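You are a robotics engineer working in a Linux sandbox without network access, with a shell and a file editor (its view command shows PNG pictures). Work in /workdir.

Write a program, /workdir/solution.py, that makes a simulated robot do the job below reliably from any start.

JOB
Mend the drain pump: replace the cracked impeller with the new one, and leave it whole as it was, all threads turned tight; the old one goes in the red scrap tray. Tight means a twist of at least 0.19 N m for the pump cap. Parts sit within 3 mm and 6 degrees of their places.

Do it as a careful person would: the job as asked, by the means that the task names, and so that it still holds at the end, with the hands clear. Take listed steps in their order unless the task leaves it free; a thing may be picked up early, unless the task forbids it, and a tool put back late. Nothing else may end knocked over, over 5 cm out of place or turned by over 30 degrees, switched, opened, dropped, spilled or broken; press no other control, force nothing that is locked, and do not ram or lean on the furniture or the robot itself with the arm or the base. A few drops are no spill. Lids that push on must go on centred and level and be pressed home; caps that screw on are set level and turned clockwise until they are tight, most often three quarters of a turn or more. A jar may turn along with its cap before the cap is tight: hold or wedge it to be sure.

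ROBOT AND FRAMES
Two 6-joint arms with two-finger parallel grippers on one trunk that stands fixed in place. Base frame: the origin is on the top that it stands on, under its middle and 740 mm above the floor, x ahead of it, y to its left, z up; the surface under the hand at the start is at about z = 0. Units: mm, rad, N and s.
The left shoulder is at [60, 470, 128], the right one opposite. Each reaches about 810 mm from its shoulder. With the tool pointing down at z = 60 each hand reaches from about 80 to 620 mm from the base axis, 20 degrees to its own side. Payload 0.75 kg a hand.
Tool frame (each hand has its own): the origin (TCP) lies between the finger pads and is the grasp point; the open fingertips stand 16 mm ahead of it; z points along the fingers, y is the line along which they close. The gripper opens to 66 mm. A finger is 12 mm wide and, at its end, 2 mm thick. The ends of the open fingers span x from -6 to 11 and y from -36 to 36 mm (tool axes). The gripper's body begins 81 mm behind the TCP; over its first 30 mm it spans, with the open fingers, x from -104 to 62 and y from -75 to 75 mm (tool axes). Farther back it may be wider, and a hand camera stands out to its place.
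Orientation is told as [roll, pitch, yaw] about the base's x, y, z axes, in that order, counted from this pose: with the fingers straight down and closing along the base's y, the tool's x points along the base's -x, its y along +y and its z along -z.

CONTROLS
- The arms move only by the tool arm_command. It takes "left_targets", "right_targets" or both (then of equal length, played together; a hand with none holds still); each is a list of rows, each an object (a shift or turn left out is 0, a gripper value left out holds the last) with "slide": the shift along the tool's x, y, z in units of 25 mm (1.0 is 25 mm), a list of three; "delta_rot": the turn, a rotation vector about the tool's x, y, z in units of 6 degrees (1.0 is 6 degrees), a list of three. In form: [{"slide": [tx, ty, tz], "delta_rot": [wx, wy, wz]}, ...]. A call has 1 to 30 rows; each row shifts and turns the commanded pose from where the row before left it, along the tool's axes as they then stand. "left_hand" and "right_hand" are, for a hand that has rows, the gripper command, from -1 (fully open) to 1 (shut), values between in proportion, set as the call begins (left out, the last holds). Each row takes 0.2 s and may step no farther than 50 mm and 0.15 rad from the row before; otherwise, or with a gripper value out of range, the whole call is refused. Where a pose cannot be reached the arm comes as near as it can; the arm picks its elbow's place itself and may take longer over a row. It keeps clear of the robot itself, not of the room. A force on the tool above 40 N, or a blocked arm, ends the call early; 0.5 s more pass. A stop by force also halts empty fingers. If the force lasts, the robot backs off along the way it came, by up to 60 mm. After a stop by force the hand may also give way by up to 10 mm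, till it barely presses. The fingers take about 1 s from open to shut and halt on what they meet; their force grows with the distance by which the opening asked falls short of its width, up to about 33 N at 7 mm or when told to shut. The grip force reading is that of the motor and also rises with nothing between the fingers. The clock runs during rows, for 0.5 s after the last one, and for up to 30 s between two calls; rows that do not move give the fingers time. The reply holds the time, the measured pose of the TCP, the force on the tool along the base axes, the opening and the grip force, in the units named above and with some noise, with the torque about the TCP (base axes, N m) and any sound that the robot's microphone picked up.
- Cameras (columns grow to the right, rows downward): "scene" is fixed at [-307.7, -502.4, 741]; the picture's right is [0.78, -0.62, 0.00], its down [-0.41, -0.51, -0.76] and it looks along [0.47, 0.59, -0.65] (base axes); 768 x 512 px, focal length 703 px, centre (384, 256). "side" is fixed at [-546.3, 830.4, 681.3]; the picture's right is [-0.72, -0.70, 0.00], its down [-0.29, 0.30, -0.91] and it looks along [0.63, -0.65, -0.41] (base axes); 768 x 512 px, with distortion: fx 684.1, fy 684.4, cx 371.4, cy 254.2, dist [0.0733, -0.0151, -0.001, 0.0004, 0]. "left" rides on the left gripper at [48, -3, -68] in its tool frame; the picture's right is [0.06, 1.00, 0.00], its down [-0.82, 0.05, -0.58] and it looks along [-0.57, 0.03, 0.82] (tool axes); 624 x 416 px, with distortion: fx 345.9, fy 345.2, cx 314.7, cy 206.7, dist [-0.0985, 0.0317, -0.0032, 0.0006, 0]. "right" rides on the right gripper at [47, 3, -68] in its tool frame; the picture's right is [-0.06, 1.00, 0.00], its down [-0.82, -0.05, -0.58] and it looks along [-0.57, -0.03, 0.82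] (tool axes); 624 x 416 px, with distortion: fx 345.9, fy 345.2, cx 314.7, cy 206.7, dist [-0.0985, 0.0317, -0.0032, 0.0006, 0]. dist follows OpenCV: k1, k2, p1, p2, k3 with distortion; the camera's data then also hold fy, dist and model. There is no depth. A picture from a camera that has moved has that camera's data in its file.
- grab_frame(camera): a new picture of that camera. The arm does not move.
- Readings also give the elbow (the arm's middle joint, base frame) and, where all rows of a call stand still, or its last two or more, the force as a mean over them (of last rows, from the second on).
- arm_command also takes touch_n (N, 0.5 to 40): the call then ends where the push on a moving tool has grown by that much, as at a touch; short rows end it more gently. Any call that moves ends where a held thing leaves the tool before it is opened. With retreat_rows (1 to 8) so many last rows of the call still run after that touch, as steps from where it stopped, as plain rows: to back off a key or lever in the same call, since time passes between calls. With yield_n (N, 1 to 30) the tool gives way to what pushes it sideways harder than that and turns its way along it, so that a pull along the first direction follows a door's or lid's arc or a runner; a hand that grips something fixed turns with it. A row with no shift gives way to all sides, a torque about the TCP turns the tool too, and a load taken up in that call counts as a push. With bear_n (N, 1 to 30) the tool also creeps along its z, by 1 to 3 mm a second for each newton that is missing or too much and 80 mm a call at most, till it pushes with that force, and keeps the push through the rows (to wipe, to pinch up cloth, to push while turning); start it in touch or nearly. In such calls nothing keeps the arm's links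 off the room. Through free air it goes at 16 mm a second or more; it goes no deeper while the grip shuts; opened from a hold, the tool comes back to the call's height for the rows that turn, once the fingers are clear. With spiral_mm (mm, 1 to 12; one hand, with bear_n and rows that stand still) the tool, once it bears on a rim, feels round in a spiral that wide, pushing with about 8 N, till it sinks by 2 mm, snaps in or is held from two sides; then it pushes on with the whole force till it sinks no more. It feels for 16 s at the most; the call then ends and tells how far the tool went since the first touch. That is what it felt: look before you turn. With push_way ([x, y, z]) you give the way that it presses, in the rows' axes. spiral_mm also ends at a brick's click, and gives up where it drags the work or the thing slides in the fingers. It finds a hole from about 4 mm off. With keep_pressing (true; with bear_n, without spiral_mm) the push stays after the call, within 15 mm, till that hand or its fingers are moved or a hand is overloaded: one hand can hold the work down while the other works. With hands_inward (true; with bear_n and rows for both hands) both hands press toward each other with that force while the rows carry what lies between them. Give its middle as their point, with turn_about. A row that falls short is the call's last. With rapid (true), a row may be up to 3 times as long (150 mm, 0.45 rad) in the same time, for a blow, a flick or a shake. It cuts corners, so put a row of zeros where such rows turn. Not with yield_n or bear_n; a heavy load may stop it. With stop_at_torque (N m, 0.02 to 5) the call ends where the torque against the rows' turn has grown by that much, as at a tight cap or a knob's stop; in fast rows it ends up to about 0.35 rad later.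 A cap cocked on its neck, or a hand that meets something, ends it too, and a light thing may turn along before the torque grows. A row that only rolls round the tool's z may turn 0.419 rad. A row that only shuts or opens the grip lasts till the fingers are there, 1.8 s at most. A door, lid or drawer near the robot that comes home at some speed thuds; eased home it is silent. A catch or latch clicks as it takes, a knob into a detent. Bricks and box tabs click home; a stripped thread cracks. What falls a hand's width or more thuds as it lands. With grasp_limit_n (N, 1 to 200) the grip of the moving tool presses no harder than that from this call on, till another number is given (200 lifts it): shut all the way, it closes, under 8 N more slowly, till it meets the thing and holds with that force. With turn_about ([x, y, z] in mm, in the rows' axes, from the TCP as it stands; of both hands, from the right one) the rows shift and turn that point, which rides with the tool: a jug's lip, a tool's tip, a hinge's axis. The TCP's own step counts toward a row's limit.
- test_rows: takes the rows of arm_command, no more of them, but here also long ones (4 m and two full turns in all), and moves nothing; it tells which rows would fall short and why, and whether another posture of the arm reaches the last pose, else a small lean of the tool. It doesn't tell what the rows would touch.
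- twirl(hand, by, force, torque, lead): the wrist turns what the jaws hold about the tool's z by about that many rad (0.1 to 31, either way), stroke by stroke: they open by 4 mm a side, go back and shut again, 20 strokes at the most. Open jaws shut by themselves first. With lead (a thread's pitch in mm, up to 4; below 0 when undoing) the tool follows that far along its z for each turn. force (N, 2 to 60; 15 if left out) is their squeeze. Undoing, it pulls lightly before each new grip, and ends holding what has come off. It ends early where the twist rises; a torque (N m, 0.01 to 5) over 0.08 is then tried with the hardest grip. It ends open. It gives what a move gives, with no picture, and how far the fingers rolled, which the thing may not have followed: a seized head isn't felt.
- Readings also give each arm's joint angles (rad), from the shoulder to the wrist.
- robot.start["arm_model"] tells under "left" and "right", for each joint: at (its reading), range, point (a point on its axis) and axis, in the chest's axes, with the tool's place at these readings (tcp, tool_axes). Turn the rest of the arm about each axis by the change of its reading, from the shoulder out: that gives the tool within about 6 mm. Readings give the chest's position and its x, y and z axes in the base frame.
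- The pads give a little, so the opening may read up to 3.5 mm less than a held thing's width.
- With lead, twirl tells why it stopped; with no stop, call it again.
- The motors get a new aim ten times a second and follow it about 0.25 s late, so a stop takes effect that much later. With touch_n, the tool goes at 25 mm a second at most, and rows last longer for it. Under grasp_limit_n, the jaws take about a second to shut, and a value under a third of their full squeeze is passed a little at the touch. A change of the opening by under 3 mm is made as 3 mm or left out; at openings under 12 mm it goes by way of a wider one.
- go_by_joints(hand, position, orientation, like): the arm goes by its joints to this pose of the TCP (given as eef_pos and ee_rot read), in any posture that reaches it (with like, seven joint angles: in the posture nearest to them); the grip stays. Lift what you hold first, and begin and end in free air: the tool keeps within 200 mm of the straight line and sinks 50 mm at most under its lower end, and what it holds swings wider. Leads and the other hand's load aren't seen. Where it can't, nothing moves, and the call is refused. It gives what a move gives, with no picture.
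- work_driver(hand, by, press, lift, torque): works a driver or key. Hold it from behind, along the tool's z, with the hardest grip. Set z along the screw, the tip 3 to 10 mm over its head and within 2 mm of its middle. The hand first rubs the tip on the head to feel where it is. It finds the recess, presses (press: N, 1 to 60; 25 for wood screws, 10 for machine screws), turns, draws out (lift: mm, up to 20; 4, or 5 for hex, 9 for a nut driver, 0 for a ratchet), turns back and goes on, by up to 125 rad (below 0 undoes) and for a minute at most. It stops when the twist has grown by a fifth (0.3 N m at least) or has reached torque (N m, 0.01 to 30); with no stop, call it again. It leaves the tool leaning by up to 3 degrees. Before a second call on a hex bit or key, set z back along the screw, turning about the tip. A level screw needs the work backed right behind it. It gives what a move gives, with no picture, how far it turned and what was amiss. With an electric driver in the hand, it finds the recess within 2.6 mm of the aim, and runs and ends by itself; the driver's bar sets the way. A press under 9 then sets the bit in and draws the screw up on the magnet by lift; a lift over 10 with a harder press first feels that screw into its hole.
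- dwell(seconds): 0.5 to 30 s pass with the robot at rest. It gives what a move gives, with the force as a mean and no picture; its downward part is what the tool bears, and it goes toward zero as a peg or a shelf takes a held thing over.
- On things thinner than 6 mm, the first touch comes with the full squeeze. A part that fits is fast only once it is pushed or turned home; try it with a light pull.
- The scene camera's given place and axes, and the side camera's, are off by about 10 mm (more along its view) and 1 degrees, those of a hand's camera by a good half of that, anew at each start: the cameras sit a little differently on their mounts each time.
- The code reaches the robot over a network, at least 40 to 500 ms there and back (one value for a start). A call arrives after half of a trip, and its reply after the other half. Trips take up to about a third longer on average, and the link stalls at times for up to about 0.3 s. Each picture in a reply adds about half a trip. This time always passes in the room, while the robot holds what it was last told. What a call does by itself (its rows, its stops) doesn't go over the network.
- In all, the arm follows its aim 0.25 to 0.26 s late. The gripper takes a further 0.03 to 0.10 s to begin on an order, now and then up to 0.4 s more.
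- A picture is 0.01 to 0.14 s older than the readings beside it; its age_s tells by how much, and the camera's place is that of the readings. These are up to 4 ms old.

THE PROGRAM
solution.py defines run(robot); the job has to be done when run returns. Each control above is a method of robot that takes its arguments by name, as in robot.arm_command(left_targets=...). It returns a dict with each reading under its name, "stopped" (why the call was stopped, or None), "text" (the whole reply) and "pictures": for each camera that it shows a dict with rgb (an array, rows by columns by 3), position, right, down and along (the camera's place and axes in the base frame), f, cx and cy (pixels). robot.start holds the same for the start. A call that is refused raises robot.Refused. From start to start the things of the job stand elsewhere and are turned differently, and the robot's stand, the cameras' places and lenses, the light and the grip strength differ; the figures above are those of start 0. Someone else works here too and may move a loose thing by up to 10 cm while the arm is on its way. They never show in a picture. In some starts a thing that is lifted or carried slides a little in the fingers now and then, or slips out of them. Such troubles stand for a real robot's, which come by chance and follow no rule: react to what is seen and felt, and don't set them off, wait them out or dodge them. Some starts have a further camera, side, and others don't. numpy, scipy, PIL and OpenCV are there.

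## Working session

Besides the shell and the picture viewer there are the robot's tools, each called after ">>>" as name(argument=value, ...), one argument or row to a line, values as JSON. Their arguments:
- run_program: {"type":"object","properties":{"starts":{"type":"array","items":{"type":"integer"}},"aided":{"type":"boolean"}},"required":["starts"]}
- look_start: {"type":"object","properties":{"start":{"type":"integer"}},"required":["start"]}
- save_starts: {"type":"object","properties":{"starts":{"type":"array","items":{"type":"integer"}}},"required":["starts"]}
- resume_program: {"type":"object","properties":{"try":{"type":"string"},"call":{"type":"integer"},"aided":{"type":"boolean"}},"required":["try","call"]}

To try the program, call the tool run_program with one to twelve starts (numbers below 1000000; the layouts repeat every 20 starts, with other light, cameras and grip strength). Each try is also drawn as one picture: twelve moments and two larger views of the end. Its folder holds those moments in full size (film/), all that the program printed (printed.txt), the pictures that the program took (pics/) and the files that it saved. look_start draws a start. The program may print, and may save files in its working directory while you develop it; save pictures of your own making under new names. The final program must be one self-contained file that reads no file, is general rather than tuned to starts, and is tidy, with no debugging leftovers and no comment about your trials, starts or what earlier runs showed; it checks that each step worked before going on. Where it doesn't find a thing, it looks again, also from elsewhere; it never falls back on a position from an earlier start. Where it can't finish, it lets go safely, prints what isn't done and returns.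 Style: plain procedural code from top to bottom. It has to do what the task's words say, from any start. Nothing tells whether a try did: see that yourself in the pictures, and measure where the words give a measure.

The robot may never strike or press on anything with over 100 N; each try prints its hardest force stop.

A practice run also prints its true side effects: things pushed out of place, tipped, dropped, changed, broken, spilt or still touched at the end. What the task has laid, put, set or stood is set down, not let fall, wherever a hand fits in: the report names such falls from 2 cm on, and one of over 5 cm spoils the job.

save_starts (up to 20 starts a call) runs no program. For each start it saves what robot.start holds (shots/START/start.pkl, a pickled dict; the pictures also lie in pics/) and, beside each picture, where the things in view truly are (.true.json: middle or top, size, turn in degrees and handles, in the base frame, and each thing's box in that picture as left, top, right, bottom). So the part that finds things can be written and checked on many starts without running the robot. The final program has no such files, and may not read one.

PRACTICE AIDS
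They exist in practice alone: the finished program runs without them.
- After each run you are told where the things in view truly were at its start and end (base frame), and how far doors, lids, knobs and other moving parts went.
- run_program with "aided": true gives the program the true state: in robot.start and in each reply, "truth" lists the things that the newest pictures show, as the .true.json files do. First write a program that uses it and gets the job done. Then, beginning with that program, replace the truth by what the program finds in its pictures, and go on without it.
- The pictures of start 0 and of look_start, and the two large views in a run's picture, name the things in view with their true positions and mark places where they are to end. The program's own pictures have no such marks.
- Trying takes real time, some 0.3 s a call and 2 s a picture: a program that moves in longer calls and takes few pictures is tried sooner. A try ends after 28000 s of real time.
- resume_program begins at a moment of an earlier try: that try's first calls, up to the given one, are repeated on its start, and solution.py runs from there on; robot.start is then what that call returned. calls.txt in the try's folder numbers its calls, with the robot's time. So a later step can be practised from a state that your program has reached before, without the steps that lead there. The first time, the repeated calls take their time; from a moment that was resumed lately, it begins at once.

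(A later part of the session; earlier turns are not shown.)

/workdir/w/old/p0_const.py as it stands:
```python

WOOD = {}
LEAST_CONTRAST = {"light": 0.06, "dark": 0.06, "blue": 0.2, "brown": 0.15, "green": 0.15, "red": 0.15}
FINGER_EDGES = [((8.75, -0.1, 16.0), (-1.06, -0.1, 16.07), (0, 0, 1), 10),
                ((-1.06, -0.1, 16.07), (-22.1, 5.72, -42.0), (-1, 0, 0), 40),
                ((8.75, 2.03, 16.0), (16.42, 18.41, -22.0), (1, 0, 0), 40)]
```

View /workdir/w/m1.png

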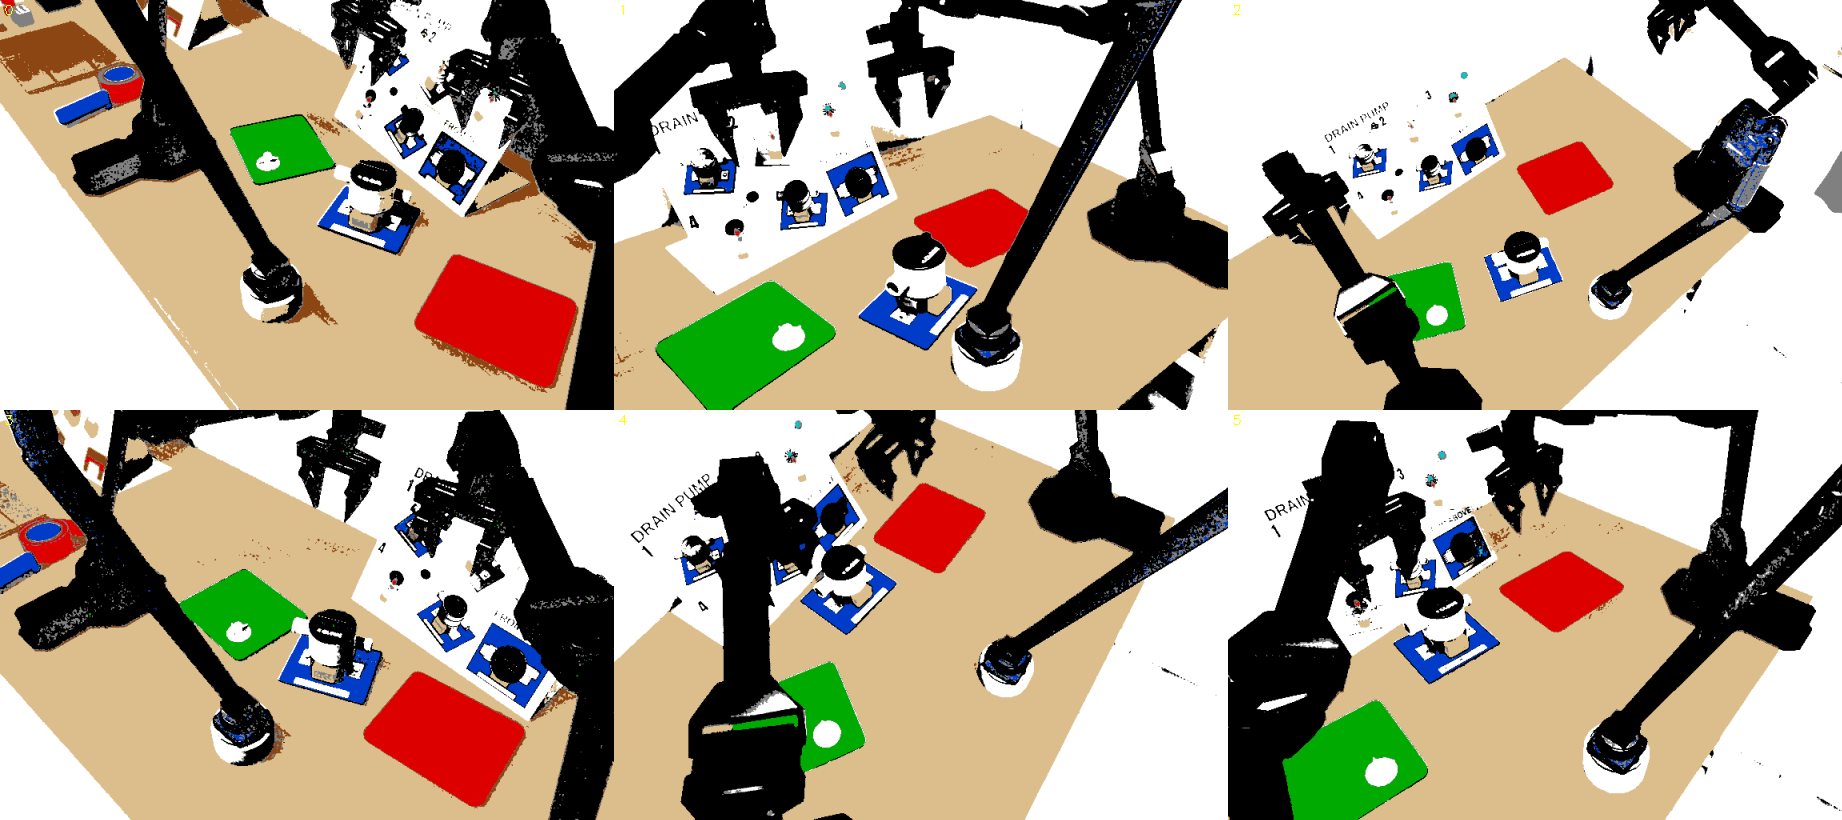

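```bash
cd /workdir/w && cat p0_const.py p1_motion.py
```

```text
"""Mends the drain pump: cap off, strainer out, impeller swapped, strainer and cap back on.

Lengths are in mm and angles in rad. Poses are 4 x 4 matrices. The origin of a
thing lies in the middle of its underside.
"""
import cv2
import numpy as np
from scipy.ndimage import gaussian_filter, map_coordinates
from scipy.spatial.transform import Rotation

HANDS = ("left", "right")
MOVING_JOINTS = [0, 1, 3, 4, 5, 6]
JOINT_FRICTION = np.array([0.002, 0.011, 0.003, 0.0015, 0.0025, 0.004])
JOINT_OFFSET_DOUBT = np.radians([0.6, 0.6, 0.6, 2.5, 2.5, 4.0])
FINGERS_DOWN = np.diag([-1.0, 1.0, -1.0])
JAW_SPAN = 66.0
FINGER_EDGES = [((8.75, -0.1, 16.0), (-1.06, -0.1, 16.07), (0, 0, 1), 10),
                ((-1.06, -0.1, 16.07), (-22.1, 5.72, -42.0), (-1, 0, 0), 40),
                ((8.75, 2.03, 16.0), (16.42, 18.41, -22.0), (1, 0, 0), 40)]
REACH = 547.0
TRAVEL_HEIGHT = 165.0

PLATE = (80.0, 65.0)
TRAY = (105.0, 90.0)
TRAY_FLOOR = 4.0
THREAD_PITCH = 3.0
THREAD_LENGTH = 5 * np.pi
TIGHTENING_TORQUE = 0.3

# seat: height in the pump; grip: place of the TCP on the part; jaws: opening on the way to it;
# period: turn after which the part looks the same; face: height of its disc.
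PARTS = {
    "cap": {"colour": "black", "radius": 42.0, "face": 13.0, "seat": 98.0,
            "grip": (0.0, 0.0, 35.5), "jaws": 36.0, "period": 2 * np.pi},
    "strainer": {"colour": "teal", "radius": 35.0, "face": 2.0, "seat": 88.0,
                 "grip": (2.0, 0.0, 23.5), "jaws": 30.0, "period": np.pi / 6},
    "cracked impeller": {"colour": "brown", "radius": 24.0, "face": 3.0, "seat": 60.0,
                         "grip": (2.0, 0.0, 33.0), "jaws": 26.0, "period": np.pi / 2},
    "new impeller": {"colour": "white", "radius": 24.0, "face": 3.0, "seat": 60.0,
                     "grip": (2.0, 0.0, 33.0), "jaws": 26.0, "period": np.pi / 2},
}

STATE = {}
ARMS = {}
WOOD = {}
PLACES = {}


class Trouble(Exception):
    """A step did not work out."""


# ---------------------------------------------------------------- geometry

def frame(rotation=np.eye(3), position=(0, 0, 0)):
    result = np.eye(4)
    result[:3, :3] = rotation
    result[:3, 3] = position
    return result


def turn(vector):
    return cv2.Rodrigues(np.asarray(vector, float))[0]


def turn_vector(rotation):
    return Rotation.from_matrix(rotation).as_rotvec()


def level(position, yaw=0.0):
    return frame(turn([0, 0, yaw]), position)


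def upright_tool(position, yaw):
    return frame(turn([0, 0, yaw]) @ FINGERS_DOWN, position)


def yaw_of(pose):
    return np.arctan2(-pose[0, 1], pose[1, 1])


def carry_over(pose, points):
    return np.asarray(points, float) @ pose[:3, :3].T + pose[:3, 3]


def seen_from(origin, pose):
    return np.linalg.solve(origin, pose)


def gap_between(start, end):
    """Shift and turn, in base axes, that lead from one pose to another."""
    return np.r_[end[:3, 3] - start[:3, 3], turn_vector(end[:3, :3] @ start[:3, :3].T)]


def own_gap(start, end):
    """Shift and turn, in the first pose's own axes, that lead from one pose to another."""
    return gap_between(np.eye(4), seen_from(start, end))


def nudged(pose, change):
    return pose @ frame(turn(change[3:]), change[:3])


def raised(pose, height):
    return frame(pose[:3, :3], pose[:3, 3] + [0, 0, height])


def heading(yaw):
    return np.array([np.cos(yaw), np.sin(yaw), 0.0])


def wrapped(angle, period=2 * np.pi):
    return (angle + period / 2) % period - period / 2


def nearest_rotation(matrix):
    u, _, v = np.linalg.svd(matrix)
    return u @ v


# ---------------------------------------------------------------- arms

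def set_up_arm(hand, start):
    model = start["arm_model"][hand]
    chest = frame(nearest_rotation(np.array(start["chest axes"]).T), start["chest position"])
    axes = np.array(model["axis"])[MOVING_JOINTS] @ chest[:3, :3].T
    ARMS[hand] = {
        "at": np.array(model["at"])[MOVING_JOINTS],
        "points": carry_over(chest, np.array(model["point"])[MOVING_JOINTS]),
        "axes": axes / np.linalg.norm(axes, axis=1)[:, None],
        "tool": chest @ frame(nearest_rotation(np.array(model["tool_axes"]).T), model["tcp"]),
        "mount": seen_from(read_pose(hand), given_pose(start["pictures"][hand])),
        "offset": np.zeros(6),
        "way": np.zeros(6),
        "holds": None,
    }


def kinematics(hand, joints):
    """Tool pose and its Jacobian for these joint angles."""
    arm = ARMS[hand]
    chain, axes, points = np.eye(4), [], []
    for axis, point, angle in zip(arm["axes"], arm["points"], joints - arm["at"]):
        axes.append(chain[:3, :3] @ axis)
        points.append(carry_over(chain, point))
        rotation = turn(axis * angle)
        chain = chain @ frame(rotation, point - rotation @ point)
    pose = chain @ arm["tool"]
    return pose, np.vstack([np.cross(axes, pose[:3, 3] - np.array(points)).T, np.transpose(axes)])


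def joints_for(hand, pose, near):
    """Joint angles next to `near` that give this pose, or None."""
    joints = np.array(near, float)
    for _ in range(40):
        reached, jacobian = kinematics(hand, joints)
        step = np.linalg.solve(jacobian, gap_between(reached, pose))
        size = np.abs(step).max()
        joints += step * min(1.0, 0.4 / max(size, 1e-9))
        if size < 1e-5:
            return joints
    return None


def read_pose(hand):
    reading = STATE["reading"]
    rotation = Rotation.from_euler("xyz", reading[hand + "_ee_rot"]).as_matrix()
    return frame(rotation @ FINGERS_DOWN, reading[hand + "_eef_pos"])


def motor_angles(hand):
    """Joint angles of the motors, resolved as finely as the pose reading allows."""
    coarse = np.array(STATE["reading"][hand + "_joint angles"])[MOVING_JOINTS]
    fine = joints_for(hand, read_pose(hand), coarse)
    return coarse if fine is None else fine


def tool_pose(hand):
    """Where the tool truly is, by the readings and the calibrated joint offsets."""
    return kinematics(hand, motor_angles(hand) + ARMS[hand]["offset"])[0]


def shoulder(hand):
    return ARMS[hand]["points"][1] * [1, 1, 0]


def distance(hand, points):
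    return np.linalg.norm(points[..., :2] - shoulder(hand)[:2], axis=-1)


def azimuth(hand, point):
    x, y = point[:2] - shoulder(hand)[:2]
    return np.arctan2(y, x)


def handy_yaw(hand, point, yaw, period=2 * np.pi, lean=0.0):
    """Of the yaws that differ by whole periods, the one nearest to the arm's direction plus `lean`."""
    middle = azimuth(hand, point) + lean
    return middle + wrapped(yaw - middle, period)


def line_to(hand, goal, step):
    """Motor angles along the straight line from the tool to the goal, rolling the way that the wrist allows."""
    offset = ARMS[hand]["offset"]
    path = [motor_angles(hand) + offset]
    start = kinematics(hand, path[0])[0]
    roll = handy_yaw(hand, goal[:3, 3], yaw_of(goal)) - handy_yaw(hand, start[:3, 3], yaw_of(start))
    tilt = turn_vector(start[:3, :3].T @ turn([0, 0, -roll]) @ goal[:3, :3])
    shift = goal[:3, 3] - start[:3, 3]
    count = int(max(np.linalg.norm(shift) / step, (abs(roll) + np.linalg.norm(tilt)) / 0.11)) + 1
    for share in np.arange(1, count + 1) / count:
        rotation = turn([0, 0, roll * share]) @ start[:3, :3] @ turn(tilt * share)
        path.append(joints_for(hand, frame(rotation, start[:3, 3] + shift * share), path[-1]))
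        if path[-1] is None:
            raise Trouble("a pose is out of the %s arm's reach" % hand)
    return np.array(path) - offset


def play(hand, rows, **options):
    """Plays rows and tells why they were stopped, if they were."""
    for first in range(0, len(rows), 30):
        STATE["reading"] = STATE["robot"].arm_command(**{hand + "_targets": rows[first:first + 30]}, **options)
        if STATE["reading"]["stopped"]:
            break
    return STATE["reading"]["stopped"]


def follow(hand, path, **options):
    """Runs along motor angles, leading each joint by its friction in the way that it turns."""
    arm = ARMS[hand]
    passed, rows = path[0], []
    aim = kinematics(hand, passed + arm["way"] * JOINT_FRICTION)[0]
    for joints in path[1:]:
        turning = np.abs(joints - passed) > 0.2 * JOINT_FRICTION
        arm["way"] = np.where(turning, np.sign(joints - passed), arm["way"])
        passed = np.where(turning, joints, passed)
        before, aim = aim, kinematics(hand, joints + arm["way"] * JOINT_FRICTION)[0]
        step = own_gap(before, aim)
        rows.append({"slide": (step[:3] / 25).tolist(), "delta_rot": (step[3:] / np.radians(6)).tolist()})
    return play(hand, rows + [{}], **options)


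def move(hand, goal, step=25.0, within=None):
    """Straight move of the tool; with `within`, corrected till the tool is that near sideways."""
    aim = goal
    for _ in range(7):
        stopped = follow(hand, line_to(hand, aim, step))
        if stopped:
            raise Trouble("the %s arm was stopped: %s" % (hand, stopped))
        gap = own_gap(tool_pose(hand), goal)
        if within is None or np.linalg.norm(gap * [1, 1, 0.3, 35, 35, 20]) < within:
            return
        aim = nudged(tool_pose(hand), 0.8 * gap)
    if np.linalg.norm(gap[:3]) > 6 + within:
        raise Trouble("the %s arm does not get to its goal" % hand)


def travel(hand, goal, within=None):
    """Moves to a goal by way of a height that clears the pump."""
    here = tool_pose(hand)
    if np.linalg.norm(goal[:2, 3] - here[:2, 3]) > 40:
        if here[2, 3] < TRAVEL_HEIGHT - 8:
            move(hand, raised(here, TRAVEL_HEIGHT - here[2, 3]))
        if goal[2, 3] < TRAVEL_HEIGHT - 8:
            move(hand, raised(goal, TRAVEL_HEIGHT - goal[2, 3]), step=30)
    move(hand, goal, step=30, within=within)


def park(hand):
    """Draws the hand back to its own side."""
    way = 0.1 * azimuth(hand, np.array([300.0, 0.0]))
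    travel(hand, upright_tool(shoulder(hand) + 230 * heading(way) + [0, 0, 250], 5 * way))


def opening(hand):
    return STATE["reading"][hand + "_opening"]


def set_jaws(hand, width):
    play(hand, [{}], **{hand + "_hand": 1 - 2 * width / JAW_SPAN})


def press(hand, force, rows=8, **options):
    """Lets the tool creep down till it bears on something with this force."""
    stopped = play(hand, [{}] * rows, bear_n=force, **options)
    if stopped and "spiral_mm" not in options:
        raise Trouble("the %s arm was stopped: %s" % (hand, stopped))
```

```bash
cd /workdir/w && cat p2_vision.py p3_find.py
```

```text
# ---------------------------------------------------------------- pictures

def lens(picture):
    matrix = np.array([[picture["f"], 0, picture["cx"]],
                       [0, picture.get("fy", picture["f"]), picture["cy"]], [0, 0, 1]], float)
    return matrix, np.array(picture.get("dist", np.zeros(5)), float)


def given_pose(picture):
    axes = np.transpose([picture["right"], picture["down"], picture["along"]])
    return frame(nearest_rotation(axes), picture["position"])


def project(view, points):
    """Pixels of points given in the camera's frame; those out of its field land far outside."""
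    matrix, (k1, k2, p1, p2, k3) = view["lens"]
    x, y = np.clip(points[..., :2] / np.maximum(points[..., 2:], 1e-3), -1.5, 1.5).T
    r2 = x * x + y * y
    bend = 1 + r2 * (k1 + r2 * (k2 + r2 * k3))
    bent = np.array([x * bend + 2 * p1 * x * y + p2 * (r2 + 2 * x * x),
                     y * bend + p1 * (r2 + 2 * y * y) + 2 * p2 * x * y]).T
    return bent * np.diag(matrix)[:2] + matrix[:2, 2] - 0.5


def sample(layer, pixels):
    return map_coordinates(layer, [pixels[..., 1], pixels[..., 0]], order=1, mode="nearest")


def in_picture(view, pixels):
    height, width = view["light"].shape
    return np.all((pixels > 2) & (pixels < [width - 3, height - 3]), axis=-1)


def colour_layers(camera, rgb):
    """Contrast layers and colour masks, with colours and brightness taken relative to the wooden top."""
    rgb = gaussian_filter(rgb.astype(np.float32), (0.6, 0.6, 0)) + 1
    red, green, blue = np.log(rgb[::4, ::4].reshape(-1, 3)).T
    wooden = (green > 4.4) & (red - blue > 0.2) & (green - blue > 0.12) & (abs(red - green - 0.15) < 0.25)
    if wooden.mean() > 0.12 or camera not in WOOD:
        WOOD[camera] = np.exp(np.median(np.array([red, green, blue])[:, wooden], axis=1))
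    red, green, blue = np.moveaxis(rgb / WOOD[camera] * [1.0, 0.87, 0.68], 2, 0).astype(np.float32)
    light = (red + green + blue) / 2.55
    g, b = (green - red) / (0.85 * light + 0.03), (blue - red) / (0.85 * light + 0.03)
    masks = {"wood": (abs(b + 0.37) < 0.16) & (abs(g + 0.15) < 0.12) & (light > 0.4),
             "navy": (b > 0.17) & (g > 0.07) & (g < 0.68 * b),
             "teal": (b > 0.25) & (g > 0.7 * b),
             "green": (g > 0.15) & (b < 0.2) & (g > b + 0.1),
             "red": g < -0.5,
             "brown": (b < -0.46) & (abs(g + 0.32) < 0.11) & (light < 0.8),
             "white": (abs(g) < 0.12) & (abs(b) < 0.21) & (light > 0.5),
             "black": (abs(g) < 0.16) & (b < 0.25) & (light < 0.48)}
    view = {name: mask.astype(np.float32) for name, mask in masks.items()}
    shade = np.sqrt(light + 0.1)
    view.update(light=light, dark=-light, cool=(blue - red) / shade, warm=(red - blue) / shade,
                pale=-(np.abs(blue - red) + np.abs(green - red)) / shade / 1.4)
    return view


def view_of(camera, picture):
    view = colour_layers(camera, picture["rgb"])
    view.update(lens=lens(picture), pose=given_pose(picture), clear=np.ones_like(view["light"]))
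    if camera in HANDS:
        view["pose"] = tool_pose(camera) @ ARMS[camera]["mount"]
        view["clear"] = clear_of_fingers(view, ARMS[camera]["mount"], opening(camera))
    return view


def look(camera):
    return view_of(camera, STATE["robot"].grab_frame(camera=camera)["pictures"][camera])


def layer_at(view, layer, points):
    """A layer's values at points of the room, and which of these are in view."""
    pixels = project(view, carry_over(np.linalg.inv(view["pose"]), points))
    shown = in_picture(view, pixels) & (sample(view["clear"], pixels) > 0.5)
    return sample(view[layer], pixels) * shown, shown


# ---------------------------------------------------------------- outlines

def ring(radius, low, high, layer, count=60, outward=1):
    """Outline of a disc between two heights; `layer` falls off across it, outward or inward."""
    angles = np.arange(count) * 2 * np.pi / count
    normals = np.c_[np.cos(angles), np.sin(angles), np.zeros(count)]
    return {"points": radius * normals + [0, 0, high], "normals": outward * normals, "depth": high - low,
            "tangents": np.cross([0, 0, 1], normals), "layer": layer}


def border(x_range, y_range, low, high, layer, spacing=5.0, corner=4.0):
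    """Outline of a slab between two heights, without its corners."""
    points, normals = [], []
    for x in np.arange(x_range[0] + corner, x_range[1] - corner + 0.1, spacing):
        points += [(x, y_range[0], high), (x, y_range[1], high)]
        normals += [(0, -1, 0), (0, 1, 0)]
    for y in np.arange(y_range[0] + corner, y_range[1] - corner + 0.1, spacing):
        points += [(x_range[0], y, high), (x_range[1], y, high)]
        normals += [(-1, 0, 0), (1, 0, 0)]
    return {"points": np.array(points, float), "normals": np.array(normals, float), "depth": high - low,
            "tangents": np.cross([0, 0, 1], normals), "layer": layer}


def behind_cylinder(eye, points, radius, low, high):
    """Which points an upright cylinder about the origin hides from the eye."""
    way = eye - points
    rise = np.where(np.abs(way[:, 2]) < 1e-6, 1e-6, way[:, 2])
    first, last = np.sort(np.clip((np.array([[low], [high]]) - points[:, 2]) / rise, 0, 1), axis=0)
    nearest = -np.sum(points[:, :2] * way[:, :2], axis=1) / np.sum(way[:, :2] ** 2, axis=1)
    spot = points[:, :2] + np.clip(nearest, first, last)[:, None] * way[:, :2]
    return (last > first + 1e-3) & (np.linalg.norm(spot, axis=1) < radius)


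def trace(view, pose, outline, bodies, reach):
    """Looks for an outline within `reach` pixels of where a pose in the camera's frame puts it."""
    eye = np.linalg.inv(pose)[:3, 3]
    points = outline["points"].copy()
    points[np.sum((eye - points) * outline["normals"], axis=1) > 0, 2] -= outline["depth"]
    pixels = project(view, carry_over(pose, points))
    along = project(view, carry_over(pose, points + 0.1 * outline["tangents"])) - pixels
    across = along[:, ::-1] * [1, -1] / (np.linalg.norm(along, axis=1)[:, None] + 1e-9)
    outside = project(view, carry_over(pose, points + 0.1 * outline["normals"])) - pixels
    across *= np.sign(np.sum(outside * across, axis=1))[:, None]
    shown = in_picture(view, pixels) & (sample(view["clear"], pixels) > 0.5)
    for body in bodies:
        shown &= ~behind_cylinder(eye, points, *body)
    points, pixels, across = points[shown], pixels[shown], across[shown]

    steps = np.arange(-reach - 1.5, reach + 1.6, 0.25)
    line = pixels[:, None] + steps[None, :, None] * across[:, None]
    aside = 1.2 * across[:, None, ::-1] * [1, -1]
    profile = sum(sample(view[outline["layer"]], line + k * aside) for k in (-1, 0, 1)) / 3
    drop = profile[:, :-12] - profile[:, 12:]
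    best = np.argmax(drop * (1 - 0.3 * (steps[6:-6] / reach) ** 2), axis=1)
    window = np.take_along_axis(profile, best[:, None] + np.arange(13), axis=1)
    height = window[:, 0] - window[:, -1]
    inside = (window - window[:, -1:]).sum(axis=1) / np.maximum(height, 1e-6)
    offset = steps[best] + 0.25 * (inside - 0.5)
    found = (height > 0.08) & (np.abs(offset) < reach)
    edge = pixels + offset[:, None] * across
    return points[found], edge[found], across[found], len(points)


def fit_shape(view, guess, shape, doubt, reaches=(8, 4, 2.5, 2)):
    """Fits a shape's outlines to a picture, from a guess in the camera's frame that is off by about `doubt`.

    Gives the pose, what the picture alone tells of it (an information matrix in the
    shape's axes) and, for each outline, how many points were matched and how many are in view.
    """
    change, prior = np.zeros(6), np.diag(1 / np.square(doubt))
    for reach in reaches:
        traces = [trace(view, nudged(guess, change), o, shape["bodies"], reach) for o in shape["outlines"]]
        points, edges, across = (np.concatenate([t[k] for t in traces]) for k in range(3))

        def misses(at):
            return np.sum((project(view, carry_over(nudged(guess, at), points)) - edges) * across, axis=1)

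        for _ in range(5):
            miss = misses(change)
            slope = np.transpose([misses(change + 1e-4 * e) - miss for e in np.eye(6)]) / 1e-4
            scale = max(0.35, reach / 5)
            weighted = slope.T / (1 + (miss / scale) ** 2) / (4 * scale) ** 2
            change -= np.linalg.solve(weighted @ slope + prior, weighted @ miss + prior @ change)
    close = np.split(np.abs(misses(change)) < 0.9, np.cumsum([len(t[0]) for t in traces])[:-1])
    counts = np.array([(c.sum(), t[3]) for c, t in zip(close, traces)])
    return nudged(guess, change), weighted @ slope, counts


# ---------------------------------------------------------------- hand cameras

def finger_shape(opening):
    """The straight edges of both fingers, in the tool's frame."""
    points, normals, tangents = [], [], []
    for side in (-1, 1):
        for start, end, normal, count in FINGER_EDGES:
            start, end = (np.add(p, [0, opening / 2, 0]) * [1, side, 1] for p in (start, end))
            points.append(np.linspace(start, end, count + 2)[1:-1])
            normals.append(np.tile(normal, (count, 1)))
            tangents.append(np.tile((end - start) / np.linalg.norm(end - start), (count, 1)))
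    outline = {"points": np.vstack(points), "normals": np.vstack(normals), "tangents": np.vstack(tangents),
               "depth": 0, "layer": "dark"}
    return {"outlines": [outline], "bodies": []}


def clear_of_fingers(view, mount, opening):
    """A mask of the pixels that the fingers leave free."""
    covered = np.zeros(view["light"].shape, np.uint8)
    tip, inner, outer = ([np.add(p, [0, opening / 2, 0]) for p in edge[:2]] for edge in FINGER_EDGES)
    for side in (-1, 1):
        rim = np.vstack([np.linspace(outer[1], outer[0], 8), np.linspace(*tip, 2), np.linspace(*inner, 8)])
        pixels = project(view, carry_over(np.linalg.inv(mount), rim * [1, side, 1]))
        first = pixels[0] + 30 * (pixels[0] - pixels[1])
        last = pixels[-1] + 30 * (pixels[-1] - pixels[-2])
        corner = [first[0], last[1]]
        cv2.fillPoly(covered, [np.vstack([first, pixels, last, corner]).astype(np.int32)], 1)
    return 1 - cv2.dilate(covered, np.ones((9, 9), np.uint8)).astype(np.float32)


def calibrate_mount(hand):
    """Finds the camera's true place on the hand from the open fingers in its picture."""
    view = look(hand)
    view["clear"][:] = 1
    fingers, _, counts = fit_shape(view, np.linalg.inv(ARMS[hand]["mount"]), finger_shape(opening(hand)),
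                                   [6, 6, 6, 0.008, 0.008, 0.008], (45, 30, 15, 8, 4, 2, 2))
    if counts[0, 0] < 0.85 * counts[0, 1]:
        return False
    ARMS[hand]["mount"] = np.linalg.inv(fingers)
    return True


# ---------------------------------------------------------------- things

def pump_shape(cap_height):
    """The pump's plate with its cap at this height, or with the bare rim of its housing."""
    plate = border((-PLATE[0], PLATE[0]), (-PLATE[1], PLATE[1]), 6.8, 9.4, "cool")
    if cap_height is None:
        top = [ring(37.0, 108.0, 108.0, "light", outward=-1), ring(41.0, 108.0, 108.0, "cool")]
    else:
        top = [ring(41.9, cap_height + 10.2, cap_height + 13.8, "dark")]
    return {"outlines": [plate] + top, "bodies": [(40.0, 40.0, 107.0)]}


def part_shape(name):
    if name == "cap":
        outlines = [ring(41.9, 10.2, 13.8, "dark")]
    elif name == "strainer":
        outlines = [ring(35.0, 0.0, 2.5, "cool"), ring(7.0, 18.5, 18.5, "light", 24)]
    elif name == "new impeller":
        outlines = [ring(24.0, 0.0, 3.0, "light"), ring(24.0, 0.0, 3.0, "pale")]
    else:
        outlines = [ring(24.0, 0.0, 3.0, "dark"), ring(24.0, 0.0, 3.0, "warm")]
    return {"outlines": outlines, "bodies": []}


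def footprint(name):
    """Colour, height, half sides and rounding radius of the patch by which a thing is found."""
    if name in PARTS:
        return PARTS[name]["colour"], PARTS[name]["face"] + 2, (0, 0), PARTS[name]["radius"]
    if name == "pump":
        return "navy", 9.0, PLATE, 0.0
    return name.split()[0], 8.0, TRAY, 0.0


def beyond(name, pose, points):
    """How far points lie outside a thing's footprint; negative inside."""
    _, _, half, radius = footprint(name)
    over = np.abs(carry_over(np.linalg.inv(pose), points)[..., :2]) - half
    return np.linalg.norm(np.maximum(over, 0), axis=-1) + np.minimum(over.max(axis=-1), 0) - radius


def grid(centre, span, cell, height=0.0):
    steps = np.arange(-round(span / cell), round(span / cell) + 1) * cell
    x, y = np.meshgrid(centre[0] + steps, centre[1] + steps, indexing="ij")
    return np.dstack([x, y, np.full_like(x, height)])


def spot(views, name, centre, span):
    """The level pose within `span` of a point at which a thing's patch best fits these views, or None."""
    colour, height, half, radius = footprint(name)
    cell, extent = (2.0 if name in PARTS and span < 200 else 4.0), np.hypot(*half) + radius + 16
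    points = grid(centre, span + extent, cell, height)
    own, ground = (np.max([layer_at(view, layer, points)[0] for view in views for layer in layers], axis=0)
                   for layers in ([colour], ["wood", "green", "red"]))
    near = np.abs(points[..., :2] - centre[:2]).max(axis=-1) <= span
    best, found = 0.2, None
    for yaw in ([0.0] if name in PARTS else np.arange(0, np.pi, np.pi / 45)):
        outside = beyond(name, level([0, 0, 0], yaw), grid((0, 0), extent, cell))
        inner, outer = ((m / m.sum()).astype(np.float32)
                        for m in ((outside < 0) & (outside > -25), (outside > 2) & (outside < 14)))
        score = cv2.filter2D(own, -1, inner) * cv2.filter2D(ground, -1, outer) - cv2.filter2D(own, -1, outer)
        peak = np.unravel_index(np.argmax(score * near), score.shape)
        if score[peak] > best:
            best, found = score[peak], level(points[peak] * [1, 1, 0], yaw)
    return found


def turn_of(view, name, pose):
    """The yaw of a part, within half a period of the pose's, by its lettering, spokes or vanes."""
    if name == "cap":
        marks = np.array([(x, y, 14.0) for x in np.arange(-20, 21, 1.0) for y in np.arange(-26, -17, 1.0)])
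        layer, count, aside = "light", 1, [(0, 9, 0), (0, -9, 0)]
    else:
        layer, count, low, high, top = ("cool", 12, 14, 33, 2.5) if name == "strainer" else ("light", 4, 10, 23, 15)
        marks, aside = np.array([(x, 0.0, top) for x in np.arange(low, high)]), [(0, 3, 0), (0, -3, 0)]
    period = PARTS[name]["period"]
    turns, scores = np.arange(-period / 2, period / 2, 0.01), []
    for angle in turns:
        poses = [pose @ level([0, 0, 0], angle + k * period) for k in range(count)]
        points = np.hstack([carry_over(p, marks + np.array([(0, 0, 0)] + aside)[:, None]) for p in poses])
        values, shown = layer_at(view, layer, points)
        ridge = (values[0] - values[1:].mean(axis=0))[shown.all(axis=0)]
        scores.append(ridge.sum() / (len(ridge) + 10))
    return yaw_of(pose) + turns[np.argmax(scores)]


def aim_camera(hand, point, back, height, swing=0.0):
    """Brings the hand to where its camera has a point in view, and takes a picture."""
    yaw = azimuth(hand, point) + swing
    place = point * [1, 1, 0] - back * heading(yaw)
    reach = distance(hand, place)
    place -= (reach - np.clip(reach, 170, REACH - 15 - 0.5 * max(height - 170, 0))) * heading(azimuth(hand, place))
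    travel(hand, upright_tool(place + [0, 0, height], yaw))
    return look(hand)


def survey(name, hands):
    """Looks for a thing all over the table: with the fixed cameras, then with these hands' cameras."""
    middle = np.array([300.0, 0.0, 0.0])
    for camera in STATE["fixed cameras"]:
        found = spot([look(camera)], name, middle, 450)
        if found is not None:
            yield found
    for hand in hands:
        for share, reach in ((0.8, 330), (1.1, 480), (0.3, 330), (1.4, 330), (0.7, 480)):
            point = shoulder(hand) + reach * heading(share * azimuth(hand, middle))
            found = spot([aim_camera(hand, point, 110, 270)], name, point, 300)
            if found is not None:
                yield found


def guesses(name, hands):
    """Places where a thing may be: first where it was last seen."""
    if name in PLACES:
        yield PLACES[name]
    yield from survey(name, hands)


def find_tray(name, hand):
    for guess in guesses(name, [hand]):
        views = [aim_camera(hand, guess[:3, 3], back, 260) for back in (-10, 90)]
        found = spot(views, name, guess[:3, 3], 130)
        if found is not None:
            PLACES[name] = found
            return found
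    raise Trouble("the %s was not found" % name)


# ---------------------------------------------------------------- the pump as a landmark

def weigh_sighting(hand, seen, information, still):
    """Kalman update of the arm's joint offsets and the pump's place from the pump's pose in the hand's camera."""
    arm, joints = ARMS[hand], motor_angles(hand)
    pump = PLACES["pump"] if still else tool_pose(hand) @ arm["mount"] @ seen
    before = np.r_[arm["offset"], pump[:2, 3], yaw_of(pump)]
    doubt = arm["doubt"].copy()
    doubt[:6, :6] += 0.0003 ** 2 * np.eye(6)
    if not still:
        doubt[6:], doubt[:, 6:] = 0, 0
        doubt[6:, 6:] = np.diag([100.0, 100.0, 1.0]) ** 2

    def miss(state):
        camera = kinematics(hand, joints + state[:6])[0] @ arm["mount"]
        return own_gap(seen, seen_from(camera, level([state[6], state[7], 0], state[8])))

    state = before
    for _ in range(3):
        slope = np.transpose([miss(state + 1e-5 * e) - miss(state) for e in np.eye(9)]) / 1e-5
        noise = np.linalg.inv(information + 1e-6 * np.eye(6)) + 0.0005 ** 2 * slope[:, :6] @ slope[:, :6].T
        spread = slope @ doubt @ slope.T + noise
        surprise = miss(state) + slope @ (before - state)
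        gain = doubt @ slope.T @ np.linalg.inv(spread)
        state = before - gain @ surprise
    if surprise @ np.linalg.solve(spread, surprise) > 40:
        return False
    arm["offset"], arm["doubt"] = state[:6], doubt - gain @ slope @ doubt
    PLACES["pump"] = level([state[6], state[7], 0], state[8])
    return True


def fit_pump(hand, view):
    """The pump's pose in the camera's frame and its information matrix, or None."""
    shape, last = pump_shape(STATE["cap height"]), PLACES["pump"]
    found = spot([view], "pump", last[:3, 3], 140)
    starts = [last] if found is None else [last, level(found[:3, 3], yaw_of(last) + wrapped(yaw_of(found) - yaw_of(last), np.pi))]
    best, result = 0.55, None
    for start in starts:
        seen, information, counts = fit_shape(view, seen_from(view["pose"], start), shape,
                                              [12, 12, 8, 0.05, 0.05, 0.1], (24, 16, 8, 4, 2.5, 2))
        share = (counts[:2, 0] / np.maximum(counts[:2, 1], 40)).min()
        if share > best:
            best, result = share, (seen, information)
    return result


def find_pump(hand):
    """Measures the pump's place with the open hand's camera."""
    set_jaws(hand, JAW_SPAN)
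    for guess in guesses("pump", [hand]):
        PLACES["pump"] = guess
        for swing in (0.0, 0.5, -0.5):
            aimed_at = PLACES["pump"][:3, 3]
            sighting = fit_pump(hand, aim_camera(hand, aimed_at, 70, 185, swing))
            if sighting and weigh_sighting(hand, *sighting, still=False):
                if np.linalg.norm(PLACES["pump"][:3, 3] - aimed_at) < 35:
                    return PLACES["pump"]
    raise Trouble("the pump was not found")


def calibrate_arm(hand):
    """Finds the camera's place on the hand, then the joints' offsets from several views of the pump."""
    set_jaws(hand, JAW_SPAN)
    for swing in (0.0, 0.6, -0.6, 1.2):
        if swing:
            move(hand, tool_pose(hand) @ level([0, 0, 0], swing))
        if calibrate_mount(hand):
            break
    else:
        raise Trouble("the %s camera does not show its fingers" % hand)
    for _ in range(3):
        ARMS[hand].update(offset=np.zeros(6), doubt=np.diag(np.r_[JOINT_OFFSET_DOUBT, 1, 1, 1] ** 2))
        find_pump(hand)
        for back, height, swing in ((120, 150, 0.7), (120, 150, -0.7), (60, 165, 0.0)):
            sighting = fit_pump(hand, aim_camera(hand, PLACES["pump"][:3, 3], back, height, swing))
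            if not (sighting and weigh_sighting(hand, *sighting, still=True)):
                break
        else:
            return
    raise Trouble("the %s arm's views of the pump do not agree" % hand)
```

```bash
cd /workdir/w && cat dev.py off.py mont.py; ls; ls ../runs; ls old
```

```text
# ---- development harness
import pickle, time, copy
np.set_printoptions(precision=2, suppress=True, linewidth=220)
LOG=[]
class Proxy:
    def __init__(s,robot):
        s._r=robot; s.start=robot.start; s.Refused=robot.Refused; LOG.clear(); LOG.append(('start',{},robot.start))
    def __getattr__(s,name):
        f=getattr(s._r,name)
        def g(**kw):
            r=f(**kw); LOG.append((name,kw,r)); return r
        return g
def extra(r):
    return [l for l in r['text'].split('\n') if not l.startswith(('t:','left_','right_','chest','left joints allow','right joints allow'))] or ''
def show(h,tag=''):
    r=STATE['reading']
    print(f"[{len(LOG)-1}] {tag} t={r['t']} {h} p={r[h+'_eef_pos']} rot={np.degrees(r[h+'_ee_rot'])} F={r[h+'_wrist_force']} T={r[h+'_ft_torque']} op={r[h+'_opening']} {extra(r)}")
def tr(name,r=None):
    for o in (r or STATE['robot'].start).get('truth',[]):
        if o['name']==name: return o
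def savelog(): pickle.dump(LOG,open('log.pkl','wb'))
import sys,pickle,os; sys.path.insert(0,'w')
for f in ('p0_const','p1_motion','p2_vision','p3_find','p4_job'):
    if os.path.exists(f'w/{f}.py'): exec(compile(open(f'w/{f}.py').read(),f,'exec'))
from mont import mont
from scipy.optimize import least_squares
np.set_printoptions(precision=2, suppress=True, linewidth=220)
inv=np.linalg.inv
D=np.array([1,1,1,57.3,57.3,57.3])
def mk(camera,p):
    if 'r' in p: STATE['reading']=p['r']
    v=view_of(camera,p); v['rgb']=p['rgb']; return v
def loadlog(d):
    L=pickle.load(open(d+'/log.pkl','rb')); out={}; last=None
    for i,(n,kw,r) in enumerate(L):
        if 'left_eef_pos' in r: last=r
        if n=='grab_frame':
            for c,p in r['pictures'].items(): p['r']=last; p['name']=c; p['truth']=r.get('truth'); out[i]=p
    return L,out
def boot(st):
    STATE['reading']=st; WOOD.clear(); PLACES.clear()
    for h in HANDS: set_up_arm(h,st)
def drawfit(v,pose,shape,s=1,gamma=0.7,im=None):
    if im is None:
        im=(255*(v['rgb'][...,::-1]/255)**gamma).astype(np.uint8); im[v['clear']<0.5,0]=90
        im=cv2.resize(im,None,fx=s,fy=s,interpolation=cv2.INTER_CUBIC)
    for o in shape['outlines']:
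        P,E,A,n=trace(v,pose,o,shape['bodies'],2.0); U=project(v,carry_over(pose,P))
        eye=inv(pose)[:3,3]; Q=o['points'].copy(); Q[((eye-Q)*o['normals']).sum(1)>0,2]-=o['depth']
        for u in project(v,carry_over(pose,Q)): cv2.circle(im,tuple(int(x) for x in ((u+.5)*s-.5)*16),12,(0,0,255),-1,cv2.LINE_AA,4)
        for u,e,a in zip(U,E,A): cv2.circle(im,tuple(int(x) for x in ((e+.5)*s-.5)*16),18,(0,255,0) if abs((u-e)@a)<0.9 else (0,200,255),-1,cv2.LINE_AA,4)
    return im
def truth(r,name):
    for o in r.get('truth') or []:
        if o['name']==name: return o
def tpose(o): return level(list(o['centre'][:2])+[o['foot_top_z'][0]],np.radians(o['yaw']))
def classpic(v):
    im=np.zeros(v['light'].shape+(3,),np.uint8)+128
    for n,c in dict(wood=(140,190,220),navy=(200,60,0),teal=(200,200,0),green=(0,170,0),red=(0,0,220),brown=(20,70,140),white=(255,255,255),black=(0,0,0)).items(): im[v[n]>0.5]=c
    return im
import sys,cv2,numpy as np
def mont(files,cols,out,scale=1.0,labels=None):
    ims=[]
    for i,f in enumerate(files):
        im=cv2.imread(f) if isinstance(f,str) else f.copy()
        if scale!=1: im=cv2.resize(im,None,fx=scale,fy=scale,interpolation=cv2.INTER_AREA if scale<1 else cv2.INTER_CUBIC)
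        lab=labels[i] if labels else (f[-34:] if isinstance(f,str) else str(i))
        cv2.putText(im,lab,(4,14),cv2.FONT_HERSHEY_SIMPLEX,0.45,(0,255,255),1)
        ims.append(im)
    h=max(i.shape[0] for i in ims); w=max(i.shape[1] for i in ims)
    rows=(len(ims)+cols-1)//cols
    M=np.zeros((rows*h,cols*w,3),np.uint8)
    for k,im in enumerate(ims):
        r,c=divmod(k,cols); M[r*h:r*h+im.shape[0],c*w:c*w+im.shape[1]]=im
    cv2.imwrite(out,M)
if __name__=='__main__':
    mont(sys.argv[4:],int(sys.argv[2]),sys.argv[1],float(sys.argv[3]))
a1.py
a10.py
a11.py
a12.py
a13.py
a14.py
a15.py
a2.py
a3.py
a4.py
a5.py
a6.py
a7.py
a8.py
a9.py
dev.py
e1.py
e10.py
e2.py
e3.py
e4.py
e5.py
e6.py
e7.py
e8.py
e9.py
fing.pkl
fit12.pkl
fit12b.pkl
kin.py
m1.png
m2.png
mont.py
off.py
old
p0_const.py
p1_motion.py
p2_vision.py
p3_find.py
vis.py
xlib.py
002_start0
003_start0
004_start0
005_start0
006_start0
007_start0
008_start0
009_start0
010_start0
011_start0
012_start1
013_start1
off.py
p0_const.py
p1_motion.py
p2_vision.py
```

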